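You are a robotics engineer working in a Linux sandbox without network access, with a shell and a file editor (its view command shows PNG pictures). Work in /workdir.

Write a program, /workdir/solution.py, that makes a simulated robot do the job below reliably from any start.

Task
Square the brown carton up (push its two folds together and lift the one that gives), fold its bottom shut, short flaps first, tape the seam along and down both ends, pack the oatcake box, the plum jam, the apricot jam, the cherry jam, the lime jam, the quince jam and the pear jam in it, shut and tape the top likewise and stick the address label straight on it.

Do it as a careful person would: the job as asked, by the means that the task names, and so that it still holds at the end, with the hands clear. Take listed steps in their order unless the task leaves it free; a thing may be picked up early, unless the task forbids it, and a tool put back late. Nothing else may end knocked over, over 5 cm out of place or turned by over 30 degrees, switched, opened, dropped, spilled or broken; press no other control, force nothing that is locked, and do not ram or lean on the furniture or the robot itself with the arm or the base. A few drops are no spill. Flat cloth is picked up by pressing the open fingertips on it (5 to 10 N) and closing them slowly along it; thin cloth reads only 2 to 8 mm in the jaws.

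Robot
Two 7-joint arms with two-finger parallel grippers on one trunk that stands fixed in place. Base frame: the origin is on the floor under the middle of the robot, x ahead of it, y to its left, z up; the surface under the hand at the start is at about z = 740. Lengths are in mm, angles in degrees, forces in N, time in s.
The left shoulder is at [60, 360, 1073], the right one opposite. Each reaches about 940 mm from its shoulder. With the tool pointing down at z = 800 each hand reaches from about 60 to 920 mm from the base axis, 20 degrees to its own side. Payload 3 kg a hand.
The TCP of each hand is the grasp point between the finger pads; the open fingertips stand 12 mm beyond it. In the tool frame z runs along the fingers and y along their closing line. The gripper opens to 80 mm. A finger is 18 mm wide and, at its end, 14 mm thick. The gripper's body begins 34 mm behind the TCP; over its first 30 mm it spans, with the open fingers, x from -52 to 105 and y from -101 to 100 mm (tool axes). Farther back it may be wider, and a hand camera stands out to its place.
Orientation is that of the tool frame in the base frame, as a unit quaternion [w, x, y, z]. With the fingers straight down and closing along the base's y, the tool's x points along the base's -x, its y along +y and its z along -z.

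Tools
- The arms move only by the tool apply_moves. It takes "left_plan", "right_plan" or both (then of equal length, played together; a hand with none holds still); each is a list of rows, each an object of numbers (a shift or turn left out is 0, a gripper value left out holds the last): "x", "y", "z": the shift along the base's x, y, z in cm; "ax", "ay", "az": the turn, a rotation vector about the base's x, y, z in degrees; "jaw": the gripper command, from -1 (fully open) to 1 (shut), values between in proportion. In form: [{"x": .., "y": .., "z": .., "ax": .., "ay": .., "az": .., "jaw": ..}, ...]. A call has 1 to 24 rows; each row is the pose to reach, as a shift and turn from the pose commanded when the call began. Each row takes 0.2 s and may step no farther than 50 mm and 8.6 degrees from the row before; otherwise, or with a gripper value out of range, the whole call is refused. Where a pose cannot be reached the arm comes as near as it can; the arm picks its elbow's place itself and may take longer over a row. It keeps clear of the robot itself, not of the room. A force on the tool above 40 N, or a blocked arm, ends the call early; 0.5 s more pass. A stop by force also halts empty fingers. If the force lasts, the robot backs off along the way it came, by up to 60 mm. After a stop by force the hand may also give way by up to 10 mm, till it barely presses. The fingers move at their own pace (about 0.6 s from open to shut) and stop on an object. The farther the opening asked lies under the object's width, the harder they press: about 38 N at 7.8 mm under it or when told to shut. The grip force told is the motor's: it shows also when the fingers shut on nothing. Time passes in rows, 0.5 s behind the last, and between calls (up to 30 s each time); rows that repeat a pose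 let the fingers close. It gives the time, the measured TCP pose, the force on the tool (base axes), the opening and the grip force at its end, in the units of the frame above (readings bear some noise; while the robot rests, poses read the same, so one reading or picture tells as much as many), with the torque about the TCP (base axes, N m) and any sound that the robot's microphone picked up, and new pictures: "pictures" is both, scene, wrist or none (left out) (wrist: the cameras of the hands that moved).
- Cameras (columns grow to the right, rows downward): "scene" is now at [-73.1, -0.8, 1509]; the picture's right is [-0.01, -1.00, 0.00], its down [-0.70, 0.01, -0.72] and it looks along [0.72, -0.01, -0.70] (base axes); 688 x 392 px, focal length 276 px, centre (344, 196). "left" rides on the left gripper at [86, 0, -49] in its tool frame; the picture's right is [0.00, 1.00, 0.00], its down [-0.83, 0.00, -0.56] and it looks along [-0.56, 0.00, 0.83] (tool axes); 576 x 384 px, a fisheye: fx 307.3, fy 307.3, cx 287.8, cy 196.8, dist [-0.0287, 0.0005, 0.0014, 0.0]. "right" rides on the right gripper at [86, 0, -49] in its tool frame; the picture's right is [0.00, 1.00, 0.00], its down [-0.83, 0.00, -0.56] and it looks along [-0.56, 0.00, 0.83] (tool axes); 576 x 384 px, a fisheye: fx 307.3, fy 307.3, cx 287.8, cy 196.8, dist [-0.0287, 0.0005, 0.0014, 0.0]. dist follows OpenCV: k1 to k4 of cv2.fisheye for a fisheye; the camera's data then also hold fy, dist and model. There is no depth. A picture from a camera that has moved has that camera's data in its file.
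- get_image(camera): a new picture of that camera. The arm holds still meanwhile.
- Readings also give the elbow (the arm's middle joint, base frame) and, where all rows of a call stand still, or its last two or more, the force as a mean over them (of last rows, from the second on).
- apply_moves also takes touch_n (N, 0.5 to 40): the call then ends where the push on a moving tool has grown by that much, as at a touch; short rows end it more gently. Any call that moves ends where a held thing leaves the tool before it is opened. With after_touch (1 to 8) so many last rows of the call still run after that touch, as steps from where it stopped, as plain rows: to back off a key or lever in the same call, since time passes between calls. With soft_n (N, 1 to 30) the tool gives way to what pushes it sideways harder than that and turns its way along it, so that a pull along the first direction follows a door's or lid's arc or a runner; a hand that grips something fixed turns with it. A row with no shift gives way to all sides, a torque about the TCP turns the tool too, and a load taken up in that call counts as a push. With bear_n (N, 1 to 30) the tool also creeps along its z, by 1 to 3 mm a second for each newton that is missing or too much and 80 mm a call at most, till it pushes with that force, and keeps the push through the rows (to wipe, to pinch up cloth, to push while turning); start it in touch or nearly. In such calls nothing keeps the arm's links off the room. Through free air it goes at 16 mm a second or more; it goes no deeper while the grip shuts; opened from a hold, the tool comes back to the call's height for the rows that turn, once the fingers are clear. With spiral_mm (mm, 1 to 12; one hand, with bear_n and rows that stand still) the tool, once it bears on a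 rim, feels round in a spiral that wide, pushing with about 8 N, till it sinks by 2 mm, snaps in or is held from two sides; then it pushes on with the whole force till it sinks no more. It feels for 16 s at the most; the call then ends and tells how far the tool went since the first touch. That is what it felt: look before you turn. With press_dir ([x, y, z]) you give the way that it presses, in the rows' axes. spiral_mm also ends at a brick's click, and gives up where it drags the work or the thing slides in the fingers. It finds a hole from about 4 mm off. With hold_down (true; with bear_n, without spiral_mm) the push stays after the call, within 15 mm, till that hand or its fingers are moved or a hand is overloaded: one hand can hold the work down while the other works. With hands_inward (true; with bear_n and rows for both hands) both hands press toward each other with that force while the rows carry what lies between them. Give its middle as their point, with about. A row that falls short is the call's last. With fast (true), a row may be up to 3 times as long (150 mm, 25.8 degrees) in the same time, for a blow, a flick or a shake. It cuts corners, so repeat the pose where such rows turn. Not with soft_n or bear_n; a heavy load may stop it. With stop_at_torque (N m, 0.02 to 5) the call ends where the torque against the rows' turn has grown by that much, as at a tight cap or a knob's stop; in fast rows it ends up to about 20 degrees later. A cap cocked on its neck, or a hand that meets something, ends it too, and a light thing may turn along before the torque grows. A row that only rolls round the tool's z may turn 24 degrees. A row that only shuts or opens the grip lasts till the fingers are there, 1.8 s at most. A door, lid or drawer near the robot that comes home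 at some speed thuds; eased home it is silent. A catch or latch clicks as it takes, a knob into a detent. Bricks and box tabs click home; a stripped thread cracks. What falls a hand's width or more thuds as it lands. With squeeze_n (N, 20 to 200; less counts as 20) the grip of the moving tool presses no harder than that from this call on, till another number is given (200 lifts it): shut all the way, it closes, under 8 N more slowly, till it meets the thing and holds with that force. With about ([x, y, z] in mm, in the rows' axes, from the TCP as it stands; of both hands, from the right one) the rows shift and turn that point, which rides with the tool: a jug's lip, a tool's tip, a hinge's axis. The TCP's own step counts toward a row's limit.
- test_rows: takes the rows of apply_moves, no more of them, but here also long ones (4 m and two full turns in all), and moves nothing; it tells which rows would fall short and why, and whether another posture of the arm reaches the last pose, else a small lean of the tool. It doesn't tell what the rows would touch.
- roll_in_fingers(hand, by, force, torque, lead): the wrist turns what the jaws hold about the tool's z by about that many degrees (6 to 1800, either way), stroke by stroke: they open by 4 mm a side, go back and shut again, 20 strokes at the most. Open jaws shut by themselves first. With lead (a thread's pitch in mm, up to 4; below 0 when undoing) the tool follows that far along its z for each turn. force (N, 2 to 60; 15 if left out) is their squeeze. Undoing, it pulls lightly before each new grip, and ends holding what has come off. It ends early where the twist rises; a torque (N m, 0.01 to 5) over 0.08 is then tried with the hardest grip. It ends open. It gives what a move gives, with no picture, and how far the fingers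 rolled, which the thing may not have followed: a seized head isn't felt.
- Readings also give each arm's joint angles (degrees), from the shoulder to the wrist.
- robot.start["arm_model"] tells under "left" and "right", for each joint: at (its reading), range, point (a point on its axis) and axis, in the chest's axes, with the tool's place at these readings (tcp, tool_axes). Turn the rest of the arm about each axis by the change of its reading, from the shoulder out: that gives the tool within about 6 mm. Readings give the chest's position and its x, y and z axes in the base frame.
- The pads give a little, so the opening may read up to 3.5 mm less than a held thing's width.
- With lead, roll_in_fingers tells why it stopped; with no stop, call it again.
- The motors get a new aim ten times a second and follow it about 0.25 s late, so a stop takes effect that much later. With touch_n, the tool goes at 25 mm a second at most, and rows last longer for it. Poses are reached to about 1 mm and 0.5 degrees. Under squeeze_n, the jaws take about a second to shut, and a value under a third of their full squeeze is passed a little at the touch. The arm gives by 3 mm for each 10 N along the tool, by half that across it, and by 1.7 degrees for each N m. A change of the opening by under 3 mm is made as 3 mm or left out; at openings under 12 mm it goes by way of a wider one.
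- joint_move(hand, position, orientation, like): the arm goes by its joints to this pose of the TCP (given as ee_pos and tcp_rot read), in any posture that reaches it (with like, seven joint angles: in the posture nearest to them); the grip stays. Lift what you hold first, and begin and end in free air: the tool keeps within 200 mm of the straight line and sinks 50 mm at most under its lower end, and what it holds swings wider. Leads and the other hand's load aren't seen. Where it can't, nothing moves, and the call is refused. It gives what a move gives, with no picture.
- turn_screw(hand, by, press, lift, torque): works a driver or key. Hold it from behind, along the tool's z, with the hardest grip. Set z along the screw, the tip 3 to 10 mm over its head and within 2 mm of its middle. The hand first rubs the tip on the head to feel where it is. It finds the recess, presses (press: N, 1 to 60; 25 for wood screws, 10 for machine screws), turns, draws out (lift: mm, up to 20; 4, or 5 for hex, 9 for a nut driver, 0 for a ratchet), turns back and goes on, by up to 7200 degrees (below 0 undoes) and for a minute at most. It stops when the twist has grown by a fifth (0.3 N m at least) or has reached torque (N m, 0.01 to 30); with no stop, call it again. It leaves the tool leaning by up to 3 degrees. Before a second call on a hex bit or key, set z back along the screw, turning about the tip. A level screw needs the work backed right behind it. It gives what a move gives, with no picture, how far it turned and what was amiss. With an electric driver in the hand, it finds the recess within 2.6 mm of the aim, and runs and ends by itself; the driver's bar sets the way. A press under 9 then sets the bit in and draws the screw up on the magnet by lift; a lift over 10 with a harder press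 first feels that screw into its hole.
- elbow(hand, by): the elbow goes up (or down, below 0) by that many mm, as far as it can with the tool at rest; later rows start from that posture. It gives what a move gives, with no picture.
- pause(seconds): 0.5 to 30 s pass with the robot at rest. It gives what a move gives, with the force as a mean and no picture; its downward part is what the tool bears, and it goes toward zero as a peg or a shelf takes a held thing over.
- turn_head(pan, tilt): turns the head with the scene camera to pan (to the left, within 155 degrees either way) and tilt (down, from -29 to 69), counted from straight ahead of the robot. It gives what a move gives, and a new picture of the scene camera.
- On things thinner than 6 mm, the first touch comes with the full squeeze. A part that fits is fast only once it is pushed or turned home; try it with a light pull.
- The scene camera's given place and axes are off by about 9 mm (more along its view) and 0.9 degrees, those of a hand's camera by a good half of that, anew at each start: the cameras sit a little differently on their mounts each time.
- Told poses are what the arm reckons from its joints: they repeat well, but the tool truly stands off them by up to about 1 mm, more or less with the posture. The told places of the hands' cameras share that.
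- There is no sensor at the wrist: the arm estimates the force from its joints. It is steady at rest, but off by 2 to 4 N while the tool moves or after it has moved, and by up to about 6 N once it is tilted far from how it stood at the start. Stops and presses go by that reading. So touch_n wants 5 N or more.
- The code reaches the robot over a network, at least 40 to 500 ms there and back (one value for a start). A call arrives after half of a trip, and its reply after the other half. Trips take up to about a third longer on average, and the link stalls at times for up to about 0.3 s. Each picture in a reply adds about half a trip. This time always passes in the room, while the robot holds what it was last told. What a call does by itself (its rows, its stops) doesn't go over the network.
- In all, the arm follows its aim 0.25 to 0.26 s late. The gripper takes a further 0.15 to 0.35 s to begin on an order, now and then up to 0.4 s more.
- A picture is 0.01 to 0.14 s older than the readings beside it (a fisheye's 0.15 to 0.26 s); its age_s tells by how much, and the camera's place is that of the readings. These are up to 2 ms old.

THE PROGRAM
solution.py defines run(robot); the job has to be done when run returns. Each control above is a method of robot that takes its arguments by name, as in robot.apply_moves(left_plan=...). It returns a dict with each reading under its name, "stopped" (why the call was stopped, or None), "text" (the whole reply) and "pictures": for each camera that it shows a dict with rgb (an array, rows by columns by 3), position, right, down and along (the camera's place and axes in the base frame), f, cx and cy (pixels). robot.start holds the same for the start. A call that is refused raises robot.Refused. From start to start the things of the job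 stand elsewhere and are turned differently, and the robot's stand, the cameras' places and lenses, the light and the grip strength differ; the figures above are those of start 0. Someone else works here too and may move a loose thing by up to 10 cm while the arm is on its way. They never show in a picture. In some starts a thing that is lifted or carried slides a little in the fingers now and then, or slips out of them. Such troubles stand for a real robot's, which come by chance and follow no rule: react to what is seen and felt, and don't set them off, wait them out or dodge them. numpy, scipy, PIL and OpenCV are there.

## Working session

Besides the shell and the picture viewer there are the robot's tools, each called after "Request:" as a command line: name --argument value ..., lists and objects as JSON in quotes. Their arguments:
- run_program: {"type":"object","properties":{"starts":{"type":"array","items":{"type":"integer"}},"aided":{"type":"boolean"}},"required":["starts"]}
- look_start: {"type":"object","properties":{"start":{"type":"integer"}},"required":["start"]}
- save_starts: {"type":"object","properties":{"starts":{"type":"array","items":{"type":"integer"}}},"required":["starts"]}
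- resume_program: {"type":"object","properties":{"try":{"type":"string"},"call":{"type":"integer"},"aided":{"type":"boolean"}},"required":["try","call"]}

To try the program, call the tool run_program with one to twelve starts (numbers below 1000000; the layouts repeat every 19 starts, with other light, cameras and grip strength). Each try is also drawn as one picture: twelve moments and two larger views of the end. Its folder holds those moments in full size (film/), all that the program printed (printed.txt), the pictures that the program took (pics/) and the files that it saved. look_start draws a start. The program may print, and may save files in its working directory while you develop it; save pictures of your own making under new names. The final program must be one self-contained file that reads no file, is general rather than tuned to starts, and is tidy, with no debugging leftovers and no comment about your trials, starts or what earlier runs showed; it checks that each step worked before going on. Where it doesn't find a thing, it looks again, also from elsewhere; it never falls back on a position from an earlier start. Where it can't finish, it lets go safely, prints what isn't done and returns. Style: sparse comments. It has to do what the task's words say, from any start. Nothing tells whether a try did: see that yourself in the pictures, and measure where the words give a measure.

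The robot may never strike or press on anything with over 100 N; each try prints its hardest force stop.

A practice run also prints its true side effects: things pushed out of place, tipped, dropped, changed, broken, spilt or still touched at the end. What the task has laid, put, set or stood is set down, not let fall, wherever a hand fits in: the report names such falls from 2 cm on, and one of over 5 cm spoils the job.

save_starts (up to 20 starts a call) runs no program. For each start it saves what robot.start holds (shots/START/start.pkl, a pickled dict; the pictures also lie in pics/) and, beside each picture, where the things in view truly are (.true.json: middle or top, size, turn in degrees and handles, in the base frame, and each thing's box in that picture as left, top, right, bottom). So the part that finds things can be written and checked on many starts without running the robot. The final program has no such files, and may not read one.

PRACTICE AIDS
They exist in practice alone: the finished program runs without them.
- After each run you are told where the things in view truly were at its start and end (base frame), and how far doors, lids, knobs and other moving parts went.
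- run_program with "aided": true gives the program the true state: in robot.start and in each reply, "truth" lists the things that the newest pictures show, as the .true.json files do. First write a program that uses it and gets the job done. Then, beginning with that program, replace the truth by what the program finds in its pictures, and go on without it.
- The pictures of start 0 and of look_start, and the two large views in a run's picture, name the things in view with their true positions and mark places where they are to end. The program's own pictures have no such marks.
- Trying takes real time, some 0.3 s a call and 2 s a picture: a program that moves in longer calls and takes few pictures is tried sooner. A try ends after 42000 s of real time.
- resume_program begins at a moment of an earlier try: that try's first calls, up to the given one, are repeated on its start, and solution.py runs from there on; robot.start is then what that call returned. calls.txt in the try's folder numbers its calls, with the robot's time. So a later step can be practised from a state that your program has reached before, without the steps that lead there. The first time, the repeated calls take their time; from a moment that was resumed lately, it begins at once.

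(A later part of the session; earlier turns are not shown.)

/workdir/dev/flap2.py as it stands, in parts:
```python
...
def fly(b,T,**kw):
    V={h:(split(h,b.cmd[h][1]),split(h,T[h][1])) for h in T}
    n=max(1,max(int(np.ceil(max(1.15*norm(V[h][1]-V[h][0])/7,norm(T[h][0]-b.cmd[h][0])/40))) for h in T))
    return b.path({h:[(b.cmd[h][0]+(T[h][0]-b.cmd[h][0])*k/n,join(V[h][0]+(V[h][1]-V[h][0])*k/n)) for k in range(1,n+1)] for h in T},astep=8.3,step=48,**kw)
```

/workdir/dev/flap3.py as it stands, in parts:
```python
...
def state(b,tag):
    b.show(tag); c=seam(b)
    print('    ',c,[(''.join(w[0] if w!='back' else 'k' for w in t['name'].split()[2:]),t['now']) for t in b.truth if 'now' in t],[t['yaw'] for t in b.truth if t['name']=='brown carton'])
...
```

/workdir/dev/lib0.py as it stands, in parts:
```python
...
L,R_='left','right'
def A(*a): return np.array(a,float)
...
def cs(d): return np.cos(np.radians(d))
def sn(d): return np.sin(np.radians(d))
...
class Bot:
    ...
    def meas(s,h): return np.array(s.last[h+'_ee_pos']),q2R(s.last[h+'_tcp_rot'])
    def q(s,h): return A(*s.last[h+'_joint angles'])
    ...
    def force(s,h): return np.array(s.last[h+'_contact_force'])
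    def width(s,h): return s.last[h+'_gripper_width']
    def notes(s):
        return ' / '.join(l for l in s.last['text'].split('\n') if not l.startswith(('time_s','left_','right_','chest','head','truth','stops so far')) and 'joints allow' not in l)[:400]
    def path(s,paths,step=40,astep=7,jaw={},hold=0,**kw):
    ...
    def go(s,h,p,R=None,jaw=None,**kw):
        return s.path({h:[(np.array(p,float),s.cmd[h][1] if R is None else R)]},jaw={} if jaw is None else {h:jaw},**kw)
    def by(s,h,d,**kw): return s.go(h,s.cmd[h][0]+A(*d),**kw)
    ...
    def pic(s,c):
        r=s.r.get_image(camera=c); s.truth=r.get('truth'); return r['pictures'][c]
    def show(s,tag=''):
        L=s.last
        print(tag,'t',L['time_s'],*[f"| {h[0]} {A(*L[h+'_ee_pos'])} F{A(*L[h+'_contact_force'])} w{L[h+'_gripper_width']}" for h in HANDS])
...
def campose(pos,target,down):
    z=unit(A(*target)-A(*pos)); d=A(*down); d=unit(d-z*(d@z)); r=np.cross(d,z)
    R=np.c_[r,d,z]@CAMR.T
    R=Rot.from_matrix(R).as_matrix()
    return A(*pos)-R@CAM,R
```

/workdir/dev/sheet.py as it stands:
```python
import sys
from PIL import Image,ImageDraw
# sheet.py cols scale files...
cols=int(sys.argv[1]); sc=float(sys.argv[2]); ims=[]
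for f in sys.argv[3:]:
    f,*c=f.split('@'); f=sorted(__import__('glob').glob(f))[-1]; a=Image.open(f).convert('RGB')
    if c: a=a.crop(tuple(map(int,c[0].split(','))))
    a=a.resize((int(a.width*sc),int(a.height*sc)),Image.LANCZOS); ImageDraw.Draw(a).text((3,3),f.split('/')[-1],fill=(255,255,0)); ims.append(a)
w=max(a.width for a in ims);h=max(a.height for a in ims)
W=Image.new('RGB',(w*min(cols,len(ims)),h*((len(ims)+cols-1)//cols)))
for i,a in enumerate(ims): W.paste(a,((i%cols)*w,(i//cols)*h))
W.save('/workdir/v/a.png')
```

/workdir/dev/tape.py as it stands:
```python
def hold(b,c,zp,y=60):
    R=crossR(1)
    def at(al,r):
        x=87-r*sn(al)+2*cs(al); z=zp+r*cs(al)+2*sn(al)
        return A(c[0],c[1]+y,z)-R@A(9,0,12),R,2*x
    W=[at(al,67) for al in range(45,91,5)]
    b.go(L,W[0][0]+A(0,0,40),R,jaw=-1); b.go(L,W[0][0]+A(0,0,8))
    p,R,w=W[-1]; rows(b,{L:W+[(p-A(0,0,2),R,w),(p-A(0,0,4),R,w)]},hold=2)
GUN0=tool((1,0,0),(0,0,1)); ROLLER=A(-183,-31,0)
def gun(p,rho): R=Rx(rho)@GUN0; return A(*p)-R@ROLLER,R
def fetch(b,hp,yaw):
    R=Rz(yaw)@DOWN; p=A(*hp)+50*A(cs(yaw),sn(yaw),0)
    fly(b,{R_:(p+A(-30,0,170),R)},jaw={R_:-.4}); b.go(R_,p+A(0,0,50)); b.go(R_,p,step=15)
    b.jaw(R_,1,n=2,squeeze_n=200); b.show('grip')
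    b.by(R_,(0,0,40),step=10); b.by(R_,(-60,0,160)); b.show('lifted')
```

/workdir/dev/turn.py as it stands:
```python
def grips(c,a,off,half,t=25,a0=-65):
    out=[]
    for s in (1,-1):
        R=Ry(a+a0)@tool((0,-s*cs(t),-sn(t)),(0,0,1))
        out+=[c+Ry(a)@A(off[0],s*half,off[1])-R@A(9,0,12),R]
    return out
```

View /workdir/runs/045_start0/pics/220_left.png

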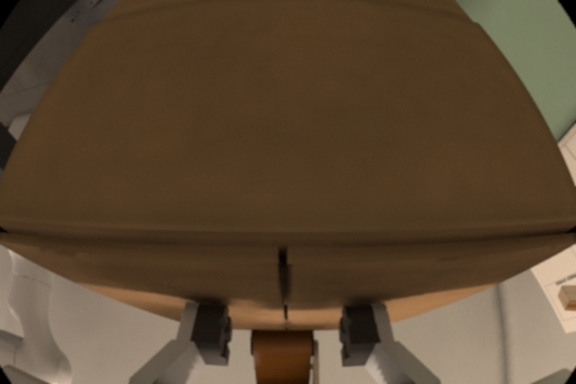

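View /workdir/runs/045_start0/film.png

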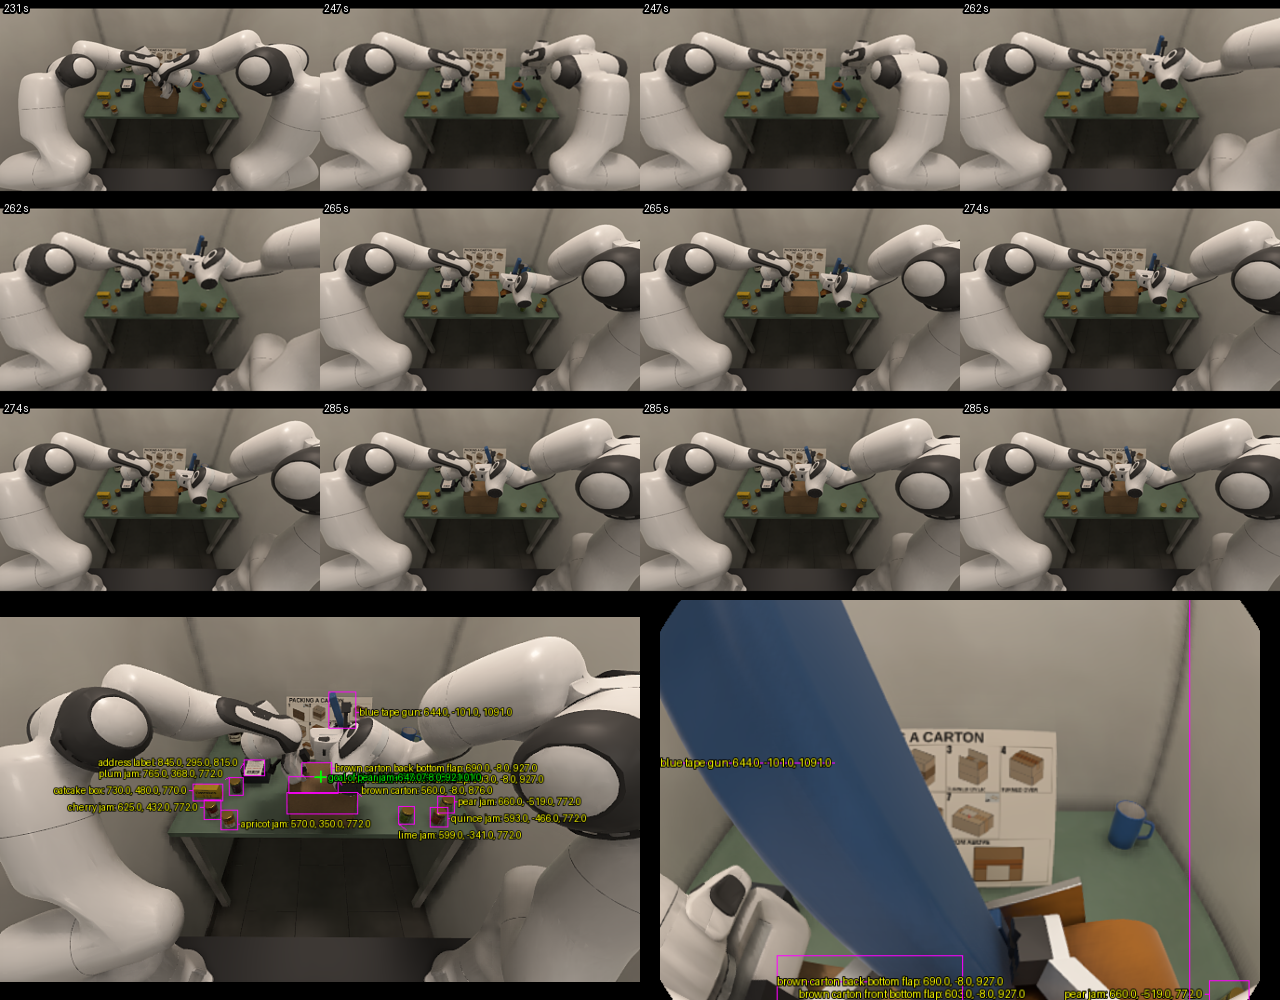

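```bash
cd /workdir; cat dev/kin.py; cat dev/mk.sh; cat > dev/e1.py <<'E'
def rep(b,tag,pics=()):
    p,R=b.meas(R_); print(tag,'roller',p+R@ROLLER,'F',b.force(R_),'T',b.last['right_wrist_torque'][0],'w',b.width(R_),'L',b.force(L),b.q(R_).round()[4:],b.notes())
    for c in pics: b.pic(c)
def run(robot):
    b=Bot(robot); c=A(646,-8); top=929
    G=lambda y,z,r:gun((c[0],c[1]+y,top+z),r)
    b.go(R_,*G(-142,-55,8),step=8,hold=2); rep(b,'near')
    b.go(R_,*G(-132,-55,8),step=3,hold=2); rep(b,'wall')
    b.go(R_,*G(-132,-6,8),step=8,hold=2); rep(b,'edge')
    b.path({R_:[G(-135,4,8),G(-134,11,8),G(-128,15,8),G(-114,15,8)]},step=4,hold=2); rep(b,'round')
    b.go(R_,*G(-112,11.5,8),step=2,hold=2); rep(b,'down')
    b.go(R_,*G(-60,11.5,8),step=8,hold=2); rep(b,-60)
    b.go(R_,*G(-10,11.5,8),step=8,hold=2); rep(b,-10,['left'])
    b.by(L,(0,0,8),step=3,hold=2); rep(b,'left up'); state(b,'')
    b.by(L,(0,30,40),step=10,hold=2); rep(b,'left off',['left']); state(b,'')
E
dev/mk.sh dev/turn.py dev/flap.py dev/flap2.py dev/flap3.py dev/tape.py dev/e1.py
```

```text
from lib0 import *
import pickle
S=pickle.load(open('/workdir/shots/0/start.pkl','rb'))
ARM={h:Arm(S['arm_model'][h],A(*S['chest position'])) for h in HANDS}
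Q0={h:A(*S[h+'_joint angles']) for h in HANDS}
def follow(h,q,poses,verbose=True,**k):
    a=ARM[h]; p0,R0=a.fk(q)[:2]; worst=0
    for p,R in poses:
        w=rv(R@R0.T); n=int(max(norm(p-p0)/40,norm(w)/8))+1; e=0
        for i in range(1,n+1):
            q,e1=a.ik(p0+(p-p0)*i/n,Rot.from_rotvec(np.radians(w)*i/n).as_matrix()@R0,q,it=12,**k); e=max(e,e1)
        P=a.fk(q)[2]; worst=max(worst,e)
        if verbose: print(h[0],q.round(),'err %.0f slack %.0f'%(e,a.slack(q)),'elbow',P[3].round(),'wrist',P[5].round())
        p0,R0=p,R
    return q,worst
#!/bin/bash
cat /workdir/dev/lib0.py "$@" > /workdir/solution.py
```

Request:
resume_program --try "044_start0" --call 161 --aided true

```text
start 0: the program ran to its end; ended at 286 s after 13 calls; force stops 0; side effects: parcel gun is still touched; picture: runs/046_start0/film.png
truly, at the start (base frame, mm): oatcake box middle [719.0, 250.0, 770.0], turned 57.0 degrees; brown carton inside top [675.0, 70.0, 828.0], turned -90.0 degrees; plum jam middle [765.0, 368.0, 772.0], turned 77.0 degrees; apricot jam middle [563.0, 234.0, 772.0], turned 22.0 degrees; cherry jam middle [625.0, 432.0, 772.0], turned -41.0 degrees; lime jam middle [599.0, -341.0, 772.0], turned 100.0 degrees; quince jam middle [593.0, -466.0, 772.0], turned -20.0 degrees; pear jam middle [690.0, -287.0, 772.0], turned -75.0 degrees; address label middle [845.0, 295.0, 815.0], turned -90.0 degrees; brown carton back bottom flap middle [626.0, -100.0, 752.0], turned to 0.0 degrees (shut 90.0, open 0.0); brown carton back wall middle [720.0, -100.0, 752.0], turned to 178.0 degrees (shut 90.0, open 0.0); brown carton back top flap middle [814.0, -100.0, 752.0], turned to 0.0 degrees (shut 90.0, open 0.0); blue tape gun middle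 [834.0, -371.0, 769.0], turned 10.0 degrees; brown carton left bottom flap middle [630.0, 105.0, 749.0], turned to 0.0 degrees (shut 90.0, open 0.0); brown carton left wall middle [720.0, 105.0, 749.0], turned to 2.0 degrees (shut 90.0, open 0.0); brown carton front bottom flap middle [626.0, 70.0, 742.0], turned to 0.0 degrees (shut 90.0, open 0.0)
truly, at the end (base frame, mm): brown carton middle [559.0, -8.0, 876.0], turned -90.0 degrees; oatcake box middle [730.0, 480.0, 770.0], turned 90.0 degrees; brown carton inside top [646.0, -8.0, 921.0], turned -90.0 degrees; plum jam middle [765.0, 368.0, 772.0], turned 77.0 degrees; apricot jam middle [570.0, 350.0, 772.0], turned -69.0 degrees; cherry jam middle [625.0, 432.0, 772.0], turned -41.0 degrees; lime jam middle [599.0, -341.0, 772.0], turned 100.0 degrees; quince jam middle [593.0, -466.0, 772.0], turned -20.0 degrees; pear jam middle [660.0, -519.0, 772.0], turned 15.0 degrees; address label middle [845.0, 295.0, 815.0], turned -90.0 degrees; brown carton left bottom flap middle [646.0, 70.0, 923.0], turned to 90.0 degrees (shut 90.0, open 0.0); blue tape gun middle [643.0, -84.0, 1073.0], turned 91.0 degrees; brown carton left wall middle [646.0, 114.0, 876.0], turned to 89.9 degrees (shut 90.0, open 0.0); brown carton front bottom flap middle [602.0, -8.0, 927.0], turned to 90.3 degrees (shut 90.0, open 0.0); brown carton back bottom flap middle [690.0, -8.0, 927.0], turned to 90.3 degrees (shut 90.0, open 0.0); brown carton back wall middle [733.0, -8.0, 876.0], turned to 90.1 degrees (shut 90.0, open 0.0)
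truly, parts that move: brown carton back bottom flap turns from 90 (shut) to 0 (open) degrees: 0 at the start, 0 to 90.3 on the way, 90.3 at the end; brown carton back wall turns from 90 (shut) to 0 (open) degrees: 178 at the start, 90.1 to 178 on the way, 90.1 at the end; brown carton back top flap turns from 90 (shut) to 0 (open) degrees: 0 at the start, 0 to 0 on the way, 0 at the end; brown carton left bottom flap turns from 90 (shut) to 0 (open) degrees: 0 at the start, 0 to 90 on the way, 90 at the end; brown carton left wall turns from 90 (shut) to 0 (open) degrees: 2 at the start, 2 to 89.9 on the way, 89.9 at the end; brown carton front bottom flap turns from 90 (shut) to 0 (open) degrees: 0 at the start, 0 to 90.3 on the way, 90.3 at the end
near roller [ 646.1 -149.4  874.4] F [ 0.1 -2.8 -4.5] T -0.18 w 22.1 L [ 1.8  0.3 12.3] [-156.   53.   -4.] 
wall roller [ 646.8 -146.5  872.4] F [-0.4 -7.7 -4.8] T -0.91 w 22.1 L [ 1.7  0.7 12.4] [-155.   54.   -6.] 
  note: heard: rip
edge roller [ 646.3 -146.   921.6] F [-0.8 -6.4 -5.6] T -0.94 w 22.1 L [ 1.7  0.7 12.3] [-154.   49.  -13.] heard: rip
round roller [ 645.7 -121.2  944. ] F [-0.6 -3.  -4.9] T -0.22 w 22.1 L [ 1.8  0.7 12.3] [-150.   47.  -16.] 
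  note: heard: rip
down roller [ 646.3 -118.   942.9] F [-0.5 -2.8  2.2] T 0.13 w 22.1 L [ 2.2  0.5 12.1] [-150.   47.  -16.] heard: rip
  note: heard: rip, rip
-60 roller [645.1 -66.1 942.7] F [-1.3 -4.5  3.8] T 0.17 w 22.1 L [ 2.1  0.5 11.9] [-142.   48.  -18.] heard: rip, rip
  note: heard: rip
-10 roller [645.  -15.7 942.7] F [-1.6 -3.8  2.1] T 0.09 w 22.1 L [ 2.1  0.3 12. ] [-136.   49.  -21.] heard: rip
  off left [-1.5 -0.2 -5.7] 0.3 [-15.7  29.9  42.  111.   11.   36.3 -77.9]
left up roller [645.2 -15.2 942.7] F [-1.2 -3.5  2.4] T 0.15 w 22.1 L [ 2.1  0.2 -0.7] [-136.   49.  -21.] 
 t 283.2 | l [644.9  59.6 945.6] F[ 2.1  0.2 -0.7] w40.3 | r [ 645.5  -74.2 1118.7] F[-1.2 -3.5  2.4] w22.1
     [646.  -8.] [('lbf', 90.0), ('fbf', 90.3), ('kbf', 90.3), ('lw', 89.9), ('kw', 90.1)] [-90.0]
left off roller [646.  -15.2 942.7] F [-1.  -3.3  2.2] T 0.19 w 22.1 L [ 1.5  0.6 -1.7] [-136.   49.  -21.] 
 t 285.6 | l [645.   89.  985.1] F[ 1.5  0.6 -1.7] w40.3 | r [ 645.7  -74.2 1118.7] F[-1.  -3.3  2.2] w22.1
     [646.  -8.] [('lbf', 90.0), ('lw', 89.9), ('fbf', 90.3), ('kbf', 90.3), ('kw', 90.1)] [-90.0]
```

```bash
cd /workdir; tail -3 runs/046_start0/calls.txt; python3 dev/sheet.py 2 1 'runs/046_start0/pics/*left.png' 'runs/046_start0/pics/*scene.png'; cat > dev/e1.py <<'E'
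def rep(b,tag,pics=()):
    p,R=b.meas(R_); print(tag,'roller',p+R@ROLLER,'F',b.force(R_),'T',b.last['right_wrist_torque'][0],'w',b.width(R_),b.q(R_).round(),b.notes())
    for c in pics: b.pic(c)
def run(robot):
    b=Bot(robot); c=A(646,-8); top=929
    G=lambda y,z,r:gun((c[0],c[1]+y,top+z),r)
    b.by(L,(30,200,60)); fly(b,{L:campose((830,370,1000),(646,130,900),(0,0,1))}); b.show('left')
    b.go(R_,*G(-10,11.5,8),step=8,hold=2); rep(b,-10,['left'])
    b.go(R_,*G(40,11,-25),step=8,astep=4,hold=2); rep(b,40)
    b.go(R_,*G(100,10,-58),step=8,astep=4,hold=2); rep(b,100,['left'])
    b.go(R_,*G(122,10,-58),step=8,astep=4,hold=2); rep(b,122)
    b.path({R_:[G(124+12*sn(a),12*cs(a),-58) for a in (20,45,70,90)]},step=4,hold=2); rep(b,'round',['left']); state(b,'')
    b.go(R_,*G(136,-25,-58),step=6,hold=2); rep(b,-25,['left']); state(b,'')
    b.go(R_,*G(136,-50,-58),step=6,hold=2); rep(b,-50,['left']); state(b,'')
E
dev/mk.sh dev/turn.py dev/flap.py dev/flap2.py dev/flap3.py dev/tape.py dev/e1.py
```

```text
172 285.6 s apply_moves
173 285.8 s get_image
174 286.0 s get_image
```

View /workdir/v/a.png

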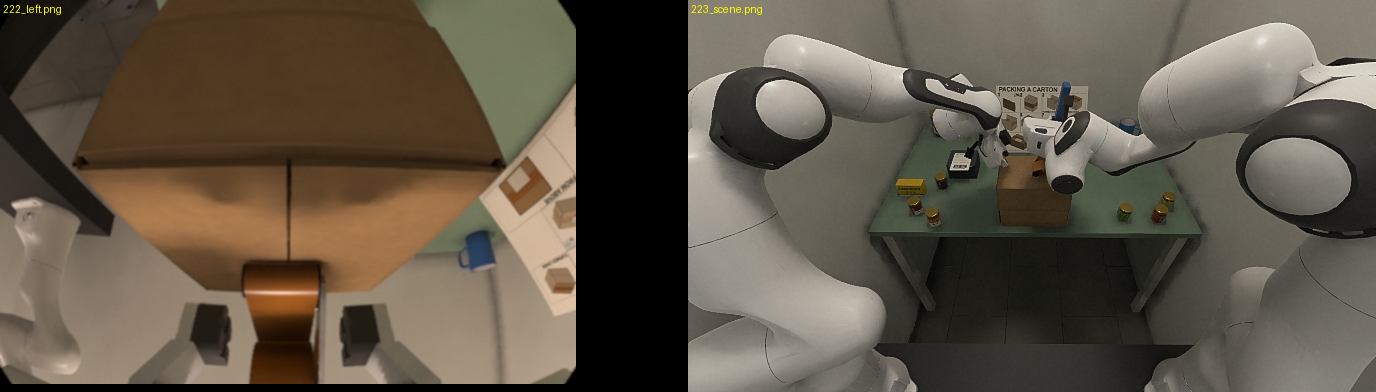

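Request:
resume_program --try "046_start0" --call 174 --aided true

```text
start 0: the program ran to its end; ended at 315 s after 19 calls; force stops 0; side effects: parcel gun is still touched; picture: runs/047_start0/film.png
truly, at the start (base frame, mm): oatcake box middle [719.0, 250.0, 770.0], turned 57.0 degrees; brown carton inside top [675.0, 70.0, 828.0], turned -90.0 degrees; plum jam middle [765.0, 368.0, 772.0], turned 77.0 degrees; apricot jam middle [563.0, 234.0, 772.0], turned 22.0 degrees; cherry jam middle [625.0, 432.0, 772.0], turned -41.0 degrees; lime jam middle [599.0, -341.0, 772.0], turned 100.0 degrees; quince jam middle [593.0, -466.0, 772.0], turned -20.0 degrees; pear jam middle [690.0, -287.0, 772.0], turned -75.0 degrees; address label middle [845.0, 295.0, 815.0], turned -90.0 degrees; brown carton back bottom flap middle [626.0, -100.0, 752.0], turned to 0.0 degrees (shut 90.0, open 0.0); brown carton back wall middle [720.0, -100.0, 752.0], turned to 178.0 degrees (shut 90.0, open 0.0); brown carton back top flap middle [814.0, -100.0, 752.0], turned to 0.0 degrees (shut 90.0, open 0.0); blue tape gun middle [834.0, -371.0, 769.0], turned 10.0 degrees; brown carton left bottom flap middle [630.0, 105.0, 749.0], turned to 0.0 degrees (shut 90.0, open 0.0); brown carton left wall middle [720.0, 105.0, 749.0], turned to 2.0 degrees (shut 90.0, open 0.0); brown carton front bottom flap middle [626.0, 70.0, 742.0], turned to 0.0 degrees (shut 90.0, open 0.0)
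truly, at the end (base frame, mm): oatcake box middle [730.0, 480.0, 770.0], turned 90.0 degrees; brown carton inside top [646.0, -11.0, 921.0], turned -90.0 degrees; plum jam middle [765.0, 368.0, 772.0], turned 77.0 degrees; apricot jam middle [570.0, 350.0, 772.0], turned -69.0 degrees; cherry jam middle [625.0, 432.0, 772.0], turned -41.0 degrees; quince jam middle [593.0, -466.0, 772.0], turned -20.0 degrees; pear jam middle [660.0, -519.0, 772.0], turned 15.0 degrees; address label middle [845.0, 295.0, 815.0], turned -90.0 degrees; blue tape gun middle [643.0, 221.0, 993.0], turned -90.0 degrees; brown carton left wall middle [646.0, 111.0, 876.0], turned to 89.9 degrees (shut 90.0, open 0.0); brown carton left bottom flap middle [646.0, 68.0, 923.0], turned to 90.0 degrees (shut 90.0, open 0.0); label feeder middle [871.0, 295.0, 777.0], turned -90.0 degrees; brown carton left top flap middle [646.0, 111.0, 787.0], turned to 0.0 degrees (shut 90.0, open 0.0); brown carton front bottom flap middle [602.0, -11.0, 927.0], turned to 90.3 degrees (shut 90.0, open 0.0); brown carton back bottom flap middle [690.0, -11.0, 927.0], turned to 90.3 degrees (shut 90.0, open 0.0); brown carton back wall middle [733.0, -11.0, 876.0], turned to 90.1 degrees (shut 90.0, open 0.0)
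truly, parts that move: brown carton back bottom flap turns from 90 (shut) to 0 (open) degrees: 0 at the start, 0 to 90.3 on the way, 90.3 at the end; brown carton back wall turns from 90 (shut) to 0 (open) degrees: 178 at the start, 90.1 to 178 on the way, 90.1 at the end; brown carton back top flap turns from 90 (shut) to 0 (open) degrees: 0 at the start, 0 to 0 on the way, 0 at the end; brown carton left bottom flap turns from 90 (shut) to 0 (open) degrees: 0 at the start, 0 to 90 on the way, 90 at the end; brown carton left wall turns from 90 (shut) to 0 (open) degrees: 2 at the start, 2 to 89.9 on the way, 89.9 at the end; brown carton front bottom flap turns from 90 (shut) to 0 (open) degrees: 0 at the start, 0 to 90.3 on the way, 90.3 at the end; brown carton right bottom flap turns from 90 (shut) to 0 (open) degrees: 90 at the start, 90 to 90 on the way, 90 at the end; brown carton right wall turns from 90 (shut) to 0 (open) degrees: 89.9 at the start, 89.9 to 89.9 on the way, 89.9 at the end
left t 290.7 | l [ 770.2  292.9 1013.7] F[ 2.3  1.1 -0.8] w40.3 | r [ 645.5  -74.2 1118.7] F[-1.  -2.5  3. ] w22.1
-10 roller [646.7 -15.9 942.6] F [-1.3 -1.5  5. ] T 0.46 w 22.1 [  64.    5.  -32.  127. -135.   49.  -22.] 
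  note: heard: rip, rip
40 roller [647.5  25.9 942.3] F [-0.2 -2.9  5.9] T -0.75 w 22.1 [  75.   22.  -34.  107. -115.   48.  -66.] 
  note: heard: rip, rip
100 roller [645.5  89.  940.9] F [-1.1 -2.2  0.5] T -0.36 w 22.1 [  72.   46.  -27.   79.  -97.   49. -109.] 
  note: heard: rip
122 roller [646.3 111.6 940.5] F [-0.6 -2.9  1.1] T -0.61 w 22.1 [  71.   49.  -26.   73.  -94.   50. -112.] heard: rip
round roller [646.4 125.9 928.5] F [-0.9 -1.8 -4.5] T 0.12 w 22.1 [  71.   52.  -25.   69.  -93.   50. -113.] 
 t 309.3 | l [ 770.2  292.7 1013.5] F[ 2.5  1.1 -0.7] w40.3 | r [ 646.1  266.1 1050.1] F[-0.9 -1.8 -4.5] w22.1
     [646. -11.] [('lw', 89.9), ('lbf', 90.0), ('ltf', 0.0), ('fbf', 90.3), ('kbf', 90.3), ('kw', 90.1), ('rbf', 90.0)] []
-25 roller [646.8 126.5 904.1] F [-1.4 -1.3 -2.4] T 0.09 w 22.1 [  70.   55.  -25.   68.  -93.   51. -111.] 
 t 311.9 | l [ 770.2  292.7 1013.5] F[ 2.5  1.1 -0.8] w40.3 | r [ 646.5  266.7 1025.7] F[-1.4 -1.3 -2.4] w22.1
     [646. -11.] [('lw', 89.9), ('lbf', 90.0), ('ltf', 0.0), ('fbf', 90.3), ('kbf', 90.3), ('kw', 90.1)] []
-50 roller [646.2 126.4 879.1] F [-1.1 -1.8 -4.6] T 0.23 w 22.1 [  70.   57.  -25.   68.  -94.   51. -109.] 
 t 314.6 | l [ 770.2  292.7 1013.5] F[ 2.5  1.1 -0.8] w40.3 | r [ 645.9  266.6 1000.7] F[-1.1 -1.8 -4.6] w22.1
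     [646. -11.] [('lw', 89.9), ('lbf', 90.0), ('ltf', 0.0), ('fbf', 90.3), ('kbf', 90.3), ('kw', 90.1)] []
```

```bash
cd /workdir; ls runs/047_start0/pics; tail -3 runs/047_start0/calls.txt; python3 dev/sheet.py 2 1.3 $(ls runs/047_start0/pics/*left.png | sed 's/$/@60,0,576,384/' | tail -4)
```

```text
224_scene.json
224_scene.png
228_left.json
228_left.png
234_left.json
234_left.png
237_left.json
237_left.png
238_scene.json
238_scene.png
240_left.json
240_left.png
241_scene.json
241_scene.png
243_left.json
243_left.png
244_scene.json
244_scene.png
191 314.6 s apply_moves
192 314.7 s get_image
193 315.0 s get_image
```

View /workdir/v/a.png

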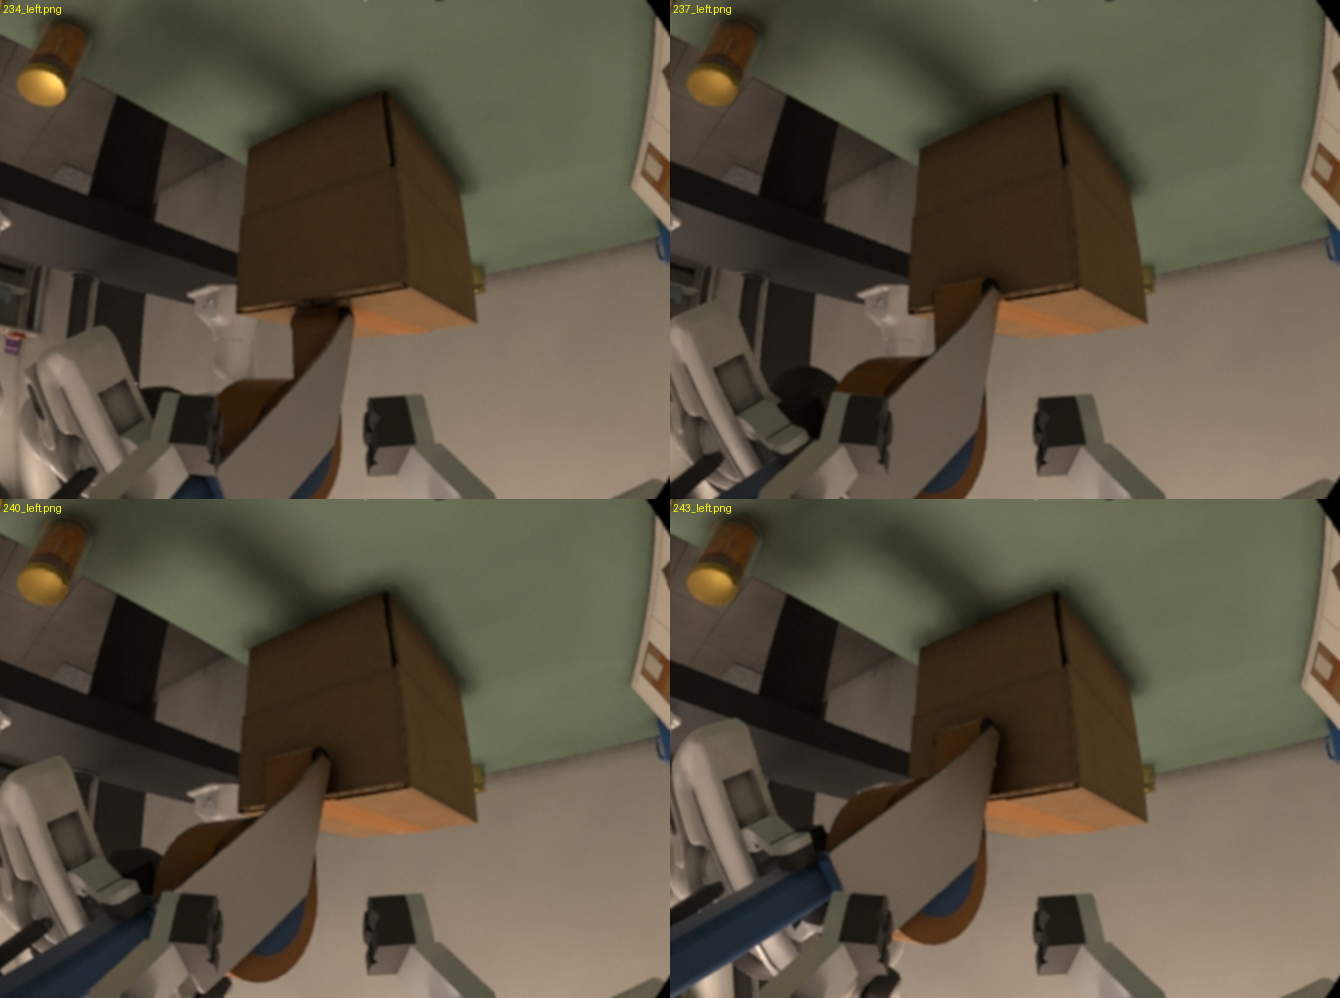

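```bash
cd /workdir; cat > dev/e1.py <<'E'
def rep(b,tag,pics=()):
    p,R=b.meas(R_); print(tag,'roller',p+R@ROLLER,'F',b.force(R_),'T',b.last['right_wrist_torque'][0],'w',b.width(R_),b.notes())
    for c in pics: b.pic(c)
def run(robot):
    b=Bot(robot); c=A(646,-8); top=929
    G=lambda y,z,r:gun((c[0],c[1]+y,top+z),r)
    fly(b,{L:campose((860,250,960),(646,130,900),(0,0,1))}); b.show('left')
    rep(b,'',['left'])
    b.go(R_,*G(156,-50,-58),step=6,hold=2); rep(b,156,['left']); state(b,'')
    b.go(R_,*G(200,-50,-58),step=6,hold=2); rep(b,200,['left']); state(b,'')
    b.go(R_,*G(200,40,-58),step=10,hold=2); rep(b,200,['left']); state(b,'')
E
dev/mk.sh dev/turn.py dev/flap.py dev/flap2.py dev/flap3.py dev/tape.py dev/e1.py
```

```text
(no output)
```

Request:
resume_program --try "047_start0" --call 193 --aided true

```text
start 0: the program ran to its end; ended at 324 s after 11 calls; force stops 0; side effects: parcel gun is still touched; picture: runs/048_start0/film.png
truly, at the start (base frame, mm): oatcake box middle [719.0, 250.0, 770.0], turned 57.0 degrees; brown carton inside top [675.0, 70.0, 828.0], turned -90.0 degrees; plum jam middle [765.0, 368.0, 772.0], turned 77.0 degrees; apricot jam middle [563.0, 234.0, 772.0], turned 22.0 degrees; cherry jam middle [625.0, 432.0, 772.0], turned -41.0 degrees; lime jam middle [599.0, -341.0, 772.0], turned 100.0 degrees; quince jam middle [593.0, -466.0, 772.0], turned -20.0 degrees; pear jam middle [690.0, -287.0, 772.0], turned -75.0 degrees; address label middle [845.0, 295.0, 815.0], turned -90.0 degrees; brown carton back bottom flap middle [626.0, -100.0, 752.0], turned to 0.0 degrees (shut 90.0, open 0.0); brown carton back wall middle [720.0, -100.0, 752.0], turned to 178.0 degrees (shut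 90.0, open 0.0); brown carton back top flap middle [814.0, -100.0, 752.0], turned to 0.0 degrees (shut 90.0, open 0.0); blue tape gun middle [834.0, -371.0, 769.0], turned 10.0 degrees; brown carton left bottom flap middle [630.0, 105.0, 749.0], turned to 0.0 degrees (shut 90.0, open 0.0); brown carton left wall middle [720.0, 105.0, 749.0], turned to 2.0 degrees (shut 90.0, open 0.0); brown carton front bottom flap middle [626.0, 70.0, 742.0], turned to 0.0 degrees (shut 90.0, open 0.0)
truly, at the end (base frame, mm): brown carton middle [559.0, -11.0, 876.0], turned -90.0 degrees; oatcake box middle [730.0, 480.0, 770.0], turned 90.0 degrees; brown carton inside top [646.0, -11.0, 921.0], turned -90.0 degrees; plum jam middle [765.0, 368.0, 772.0], turned 77.0 degrees; apricot jam middle [570.0, 350.0, 772.0], turned -69.0 degrees; cherry jam middle [625.0, 432.0, 772.0], turned -41.0 degrees; lime jam middle [599.0, -341.0, 772.0], turned 100.0 degrees; quince jam middle [593.0, -466.0, 772.0], turned -20.0 degrees; pear jam middle [660.0, -519.0, 772.0], turned 15.0 degrees; address label middle [845.0, 295.0, 815.0], turned -90.0 degrees; blue tape gun middle [644.0, 285.0, 1041.0], turned -90.0 degrees; brown carton left wall middle [646.0, 111.0, 876.0], turned to 89.9 degrees (shut 90.0, open 0.0); label feeder middle [871.0, 295.0, 777.0], turned -90.0 degrees; brown carton left bottom flap middle [646.0, 68.0, 923.0], turned to 90.0 degrees (shut 90.0, open 0.0); brown carton left top flap middle [646.0, 111.0, 787.0], turned to 0.0 degrees (shut 90.0, open 0.0); brown carton back bottom flap middle [690.0, -11.0, 927.0], turned to 90.3 degrees (shut 90.0, open 0.0)
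truly, parts that move: brown carton back bottom flap turns from 90 (shut) to 0 (open) degrees: 0 at the start, 0 to 90.3 on the way, 90.3 at the end; brown carton back wall turns from 90 (shut) to 0 (open) degrees: 178 at the start, 90.1 to 178 on the way, 90.1 at the end; brown carton back top flap turns from 90 (shut) to 0 (open) degrees: 0 at the start, 0 to 0 on the way, 0 at the end; brown carton left bottom flap turns from 90 (shut) to 0 (open) degrees: 0 at the start, 0 to 90 on the way, 90 at the end; brown carton left wall turns from 90 (shut) to 0 (open) degrees: 2 at the start, 2 to 89.9 on the way, 89.9 at the end; brown carton front bottom flap turns from 90 (shut) to 0 (open) degrees: 0 at the start, 0 to 90.3 on the way, 90.3 at the end; brown carton right wall turns from 90 (shut) to 0 (open) degrees: 89.9 at the start, 89.9 to 89.9 on the way, 89.9 at the end; brown carton left top flap turns from 90 (shut) to 0 (open) degrees: 0 at the start, 0 to 0 on the way, 0 at the end
  note: left hand out of reach, approached as far as the arm can: row 1 (row 1: the arm is stretched; short by 17.0 mm and 4.0 degrees)
  off left [-6.5 87.9 31.2] 23.1 [ -13.6   67.5   38.6   27.7   -3.3  110.6 -118.7]
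left t 316.0 | l [ 769.2  290.6 1012.5] F[ 2.5  1.1 -0.6] w40.3 | r [ 646.   266.6 1000.8] F[-0.9 -1.9 -4.6] w22.1
 roller [646.4 126.2 879.4] F [-0.9 -1.9 -4.6] T 0.24 w 22.1 left hand out of reach, approached as far as the arm can: row 1 (row 1: the arm is stretched; short by 17.0 mm and 4.0 degrees)
156 roller [647.3 147.9 878.4] F [-0.6 -2.  -4.3] T 0.16 w 22.1 
 t 318.2 | l [ 769.3  290.7 1012.6] F[ 2.4  1.1 -0.6] w40.3 | r [ 646.6  286.6 1001.8] F[-0.6 -2.  -4.3] w22.1
     [646. -11.] [('lw', 89.9), ('lbf', 90.0), ('ltf', 0.0), ('fbf', 90.3), ('kbf', 90.3)] []
  note: heard: snap
200 roller [646.7 191.7 878.2] F [-0.9 -1.6 -5.2] T 0.03 w 22.1 heard: snap
 t 321.4 | l [ 769.3  290.7 1012.6] F[ 2.5  0.3 -1.5] w40.3 | r [ 646.   330.4 1001.6] F[-0.9 -1.6 -5.2] w22.1
     [646. -11.] [('lw', 89.9), ('lbf', 90.0), ('ltf', 0.0), ('kbf', 90.3)] [-90.0]
  note: right hand out of reach, approached as far as the arm can: row 6 (row 6: the arm would meet the other arm; short by 12.0 mm and 0.0 degrees)
  off right [  0.6  -0.1 -42.2] 0.3 [  64.5   70.1  -18.7   37.4  -83.7   54.4 -128.3]
200 roller [647.3 192.  926.7] F [-0.9 -2.3 -4.9] T 0.19 w 22.1 right hand out of reach, approached as far as the arm can: row 6 (row 6: the arm would meet the other arm; short by 12.0 mm and 0.0 degrees)
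 t 323.8 | l [ 769.3  290.7 1012.6] F[ 2.6  0.4 -1.5] w40.3 | r [ 646.6  330.7 1050.1] F[-0.9 -2.3 -4.9] w22.1
     [646. -11.] [('lw', 89.9), ('lbf', 90.0), ('ltf', 0.0), ('kbf', 90.3)] [-90.0]
```

```bash
cd /workdir; python3 dev/sheet.py 2 1.3 $(ls runs/048_start0/pics/*left.png | sed 's/$/@30,0,546,384/' | tail -4)
```

```text
(no output)
```

View /workdir/v/a.png

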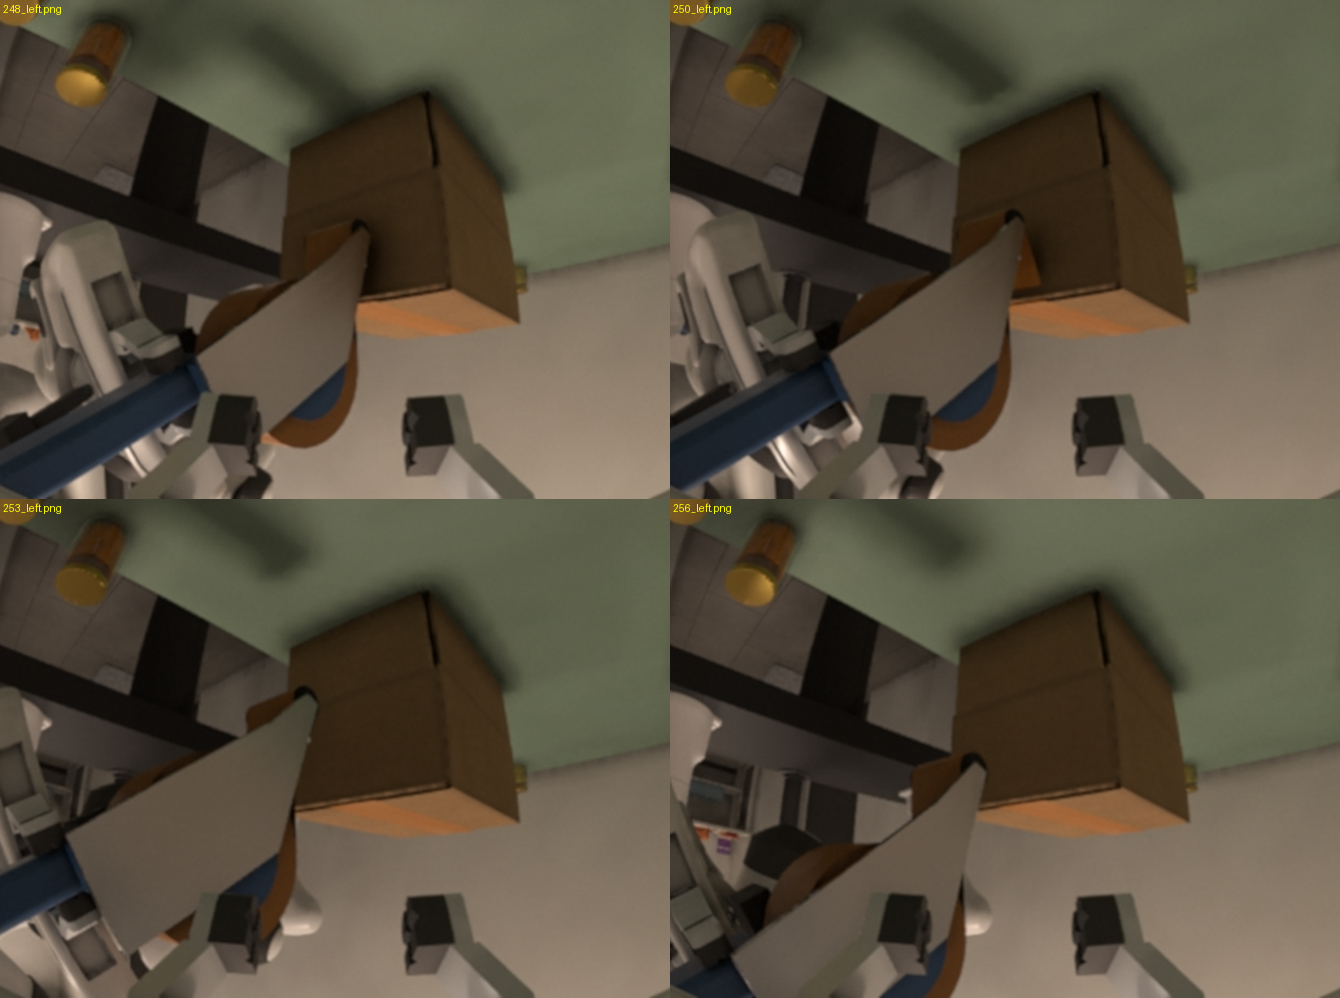

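```bash
cd /workdir; tail -20 runs/047_start0/calls.txt | head -12; cat > dev/e1.py <<'E'
def rep(b,tag,pics=()):
    p,R=b.meas(R_); print(tag,'roller',p+R@ROLLER,'F',b.force(R_),'T',b.last['right_wrist_torque'][0],'w',b.width(R_),b.notes())
    for c in pics: b.pic(c)
def run(robot):
    b=Bot(robot); c=A(646,-8); top=929
    G=lambda y,z,r:gun((c[0],c[1]+y,top+z),r)
    rep(b,'')
    b.go(R_,*G(122,11,-68),step=8,astep=4,hold=2); rep(b,122)
    b.path({R_:[G(124+12*sn(a),12*cs(a),-68) for a in (20,45,70,90)]},step=4,hold=2); rep(b,'round'); state(b,'')
    for k in range(1,6):
        b.go(R_,*G(135-3*k,-11*k,-68),step=4,hold=2); rep(b,k)
    state(b,''); b.pic('left')
    for r in (-60,-52,-44,-36,-28):
        b.go(R_,*G(121,-55,r),astep=3,hold=2); rep(b,r,['left'])
    state(b,'')
E
dev/mk.sh dev/turn.py dev/flap.py dev/flap2.py dev/flap3.py dev/tape.py dev/e1.py
```

```text
174 286.0 s get_image
175 288.0 s apply_moves
176 290.7 s apply_moves
177 292.2 s apply_moves
178 292.4 s get_image
179 297.4 s apply_moves
180 298.7 s apply_moves
181 303.6 s apply_moves
182 304.7 s apply_moves
183 304.8 s get_image
184 306.6 s apply_moves
185 309.3 s apply_moves
```

Request:
resume_program --try "047_start0" --call 184 --aided true

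```text
start 0: the program ran to its end; ended at 331 s after 21 calls; force stops 0; side effects: parcel gun is still touched; picture: runs/049_start0/film.png
truly, at the start (base frame, mm): oatcake box middle [719.0, 250.0, 770.0], turned 57.0 degrees; brown carton inside top [675.0, 70.0, 828.0], turned -90.0 degrees; plum jam middle [765.0, 368.0, 772.0], turned 77.0 degrees; apricot jam middle [563.0, 234.0, 772.0], turned 22.0 degrees; cherry jam middle [625.0, 432.0, 772.0], turned -41.0 degrees; lime jam middle [599.0, -341.0, 772.0], turned 100.0 degrees; quince jam middle [593.0, -466.0, 772.0], turned -20.0 degrees; pear jam middle [690.0, -287.0, 772.0], turned -75.0 degrees; address label middle [845.0, 295.0, 815.0], turned -90.0 degrees; brown carton back bottom flap middle [626.0, -100.0, 752.0], turned to 0.0 degrees (shut 90.0, open 0.0); brown carton back wall middle [720.0, -100.0, 752.0], turned to 178.0 degrees (shut 90.0, open 0.0); brown carton back top flap middle [814.0, -100.0, 752.0], turned to 0.0 degrees (shut 90.0, open 0.0); blue tape gun middle [834.0, -371.0, 769.0], turned 10.0 degrees; brown carton left bottom flap middle [630.0, 105.0, 749.0], turned to 0.0 degrees (shut 90.0, open 0.0); brown carton left wall middle [720.0, 105.0, 749.0], turned to 2.0 degrees (shut 90.0, open 0.0); brown carton front bottom flap middle [626.0, 70.0, 742.0], turned to 0.0 degrees (shut 90.0, open 0.0)
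truly, at the end (base frame, mm): brown carton middle [559.0, -32.0, 876.0], turned -90.0 degrees; oatcake box middle [730.0, 480.0, 770.0], turned 90.0 degrees; brown carton inside top [646.0, -33.0, 921.0], turned -90.0 degrees; plum jam middle [765.0, 368.0, 772.0], turned 77.0 degrees; apricot jam middle [570.0, 350.0, 772.0], turned -69.0 degrees; cherry jam middle [625.0, 432.0, 772.0], turned -41.0 degrees; pear jam middle [660.0, -519.0, 772.0], turned 15.0 degrees; address label middle [845.0, 295.0, 815.0], turned -90.0 degrees; blue tape gun middle [644.0, 136.0, 1019.0], turned -91.0 degrees; brown carton left bottom flap middle [647.0, 46.0, 923.0], turned to 90.0 degrees (shut 90.0, open 0.0); brown carton left wall middle [647.0, 89.0, 876.0], turned to 89.9 degrees (shut 90.0, open 0.0); brown carton front bottom flap middle [602.0, -33.0, 927.0], turned to 90.2 degrees (shut 90.0, open 0.0); brown carton back bottom flap middle [690.0, -33.0, 927.0], turned to 90.2 degrees (shut 90.0, open 0.0); label feeder middle [871.0, 295.0, 777.0], turned -90.0 degrees; brown carton left top flap middle [647.0, 89.0, 787.0], turned to 0.0 degrees (shut 90.0, open 0.0); brown carton back wall middle [733.0, -34.0, 876.0], turned to 90.1 degrees (shut 90.0, open 0.0)
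truly, parts that move: brown carton back bottom flap turns from 90 (shut) to 0 (open) degrees: 0 at the start, 0 to 90.3 on the way, 90.2 at the end; brown carton back wall turns from 90 (shut) to 0 (open) degrees: 178 at the start, 90.1 to 178 on the way, 90.1 at the end; brown carton back top flap turns from 90 (shut) to 0 (open) degrees: 0 at the start, 0 to 0 on the way, 0 at the end; brown carton left bottom flap turns from 90 (shut) to 0 (open) degrees: 0 at the start, 0 to 90 on the way, 90 at the end; brown carton left wall turns from 90 (shut) to 0 (open) degrees: 2 at the start, 2 to 89.9 on the way, 89.9 at the end; brown carton front bottom flap turns from 90 (shut) to 0 (open) degrees: 0 at the start, 0 to 90.3 on the way, 90.2 at the end; brown carton right wall turns from 90 (shut) to 0 (open) degrees: 89.9 at the start, 89.9 to 89.9 on the way, 89.9 at the end; brown carton left top flap turns from 90 (shut) to 0 (open) degrees: 0 at the start, 0 to 0 on the way, 0 at the end
 roller [646.3 111.8 940.4] F [-0.6 -2.9  1.1] T -0.61 w 22.1 heard: rip
122 roller [646.  113.9 939.8] F [-1.  -1.1  0.9] T -0.65 w 22.1 
round roller [646.4 128.1 928.2] F [-0.6 -2.2 -3.9] T 0.25 w 22.1 
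 t 311.2 | l [ 770.1  292.7 1013.5] F[ 2.5  1.1 -0.6] w40.3 | r [ 647.2  285.8 1026. ] F[-0.6 -2.2 -3.9] w22.1
     [646. -12.] [('lw', 89.9), ('lbf', 90.0), ('ltf', 0.0), ('fbf', 90.3), ('kbf', 90.3), ('kw', 90.1)] [-90.0]
1 roller [645.6 124.4 916.9] F [-1.  -1.7 -3.6] T 0.17 w 22.1 
2 roller [645.9 121.5 906.1] F [-0.9 -1.1 -4.4] T 0.24 w 22.1 
3 roller [646.2 117.9 895. ] F [ 0.  -1.2 -3.2] T 0.1 w 22.1 
4 roller [646.2 115.4 883.8] F [-0.6 -1.6 -3.8] T 0.2 w 22.1 
5 roller [646.3 112.1 872.8] F [-1.1 -2.5 -4. ] T -0.04 w 22.1 
 t 319.9 | l [ 770.1  292.7 1013.5] F[ 2.6  1.1 -0.7] w40.3 | r [647.1 269.8 970.6] F[-1.1 -2.5 -4. ] w22.1
     [646. -24.] [('lw', 89.9), ('lbf', 90.0), ('ltf', 0.0), ('fbf', 90.2), ('kbf', 90.2)] [-90.0]
-60 roller [646.7 112.1 873.4] F [-0.3 -2.2 -4.8] T 0.07 w 22.1 
-52 roller [645.2 113.5 872.4] F [-0.8 -2.8 -4.9] T 0.08 w 22.1 
-44 roller [646.  113.6 872.3] F [-1.9 -1.9 -5.1] T 0.1 w 22.1 
-36 roller [645.9 113.2 873. ] F [-1.3 -0.8 -5.2] T 0.0 w 22.1 
-28 roller [645.9 112.7 873.2] F [-0.5 -0.9 -5.1] T -0.03 w 22.1 
 t 330.0 | l [ 770.1  292.8 1013.5] F[ 2.7  1.1 -0.8] w40.3 | r [ 647.   171.2 1049.3] F[-0.5 -0.9 -5.1] w22.1
     [646. -33.] [('lbf', 90.0), ('lw', 89.9), ('fbf', 90.2), ('kbf', 90.2), ('ltf', 0.0), ('kw', 90.1)] [-90.0]
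```

```bash
cd /workdir; python3 dev/sheet.py 3 1.3 $(ls runs/049_start0/pics/*left.png | sed 's/$/@130,50,450,330/' | tail -6)
```

```text
(no output)
```

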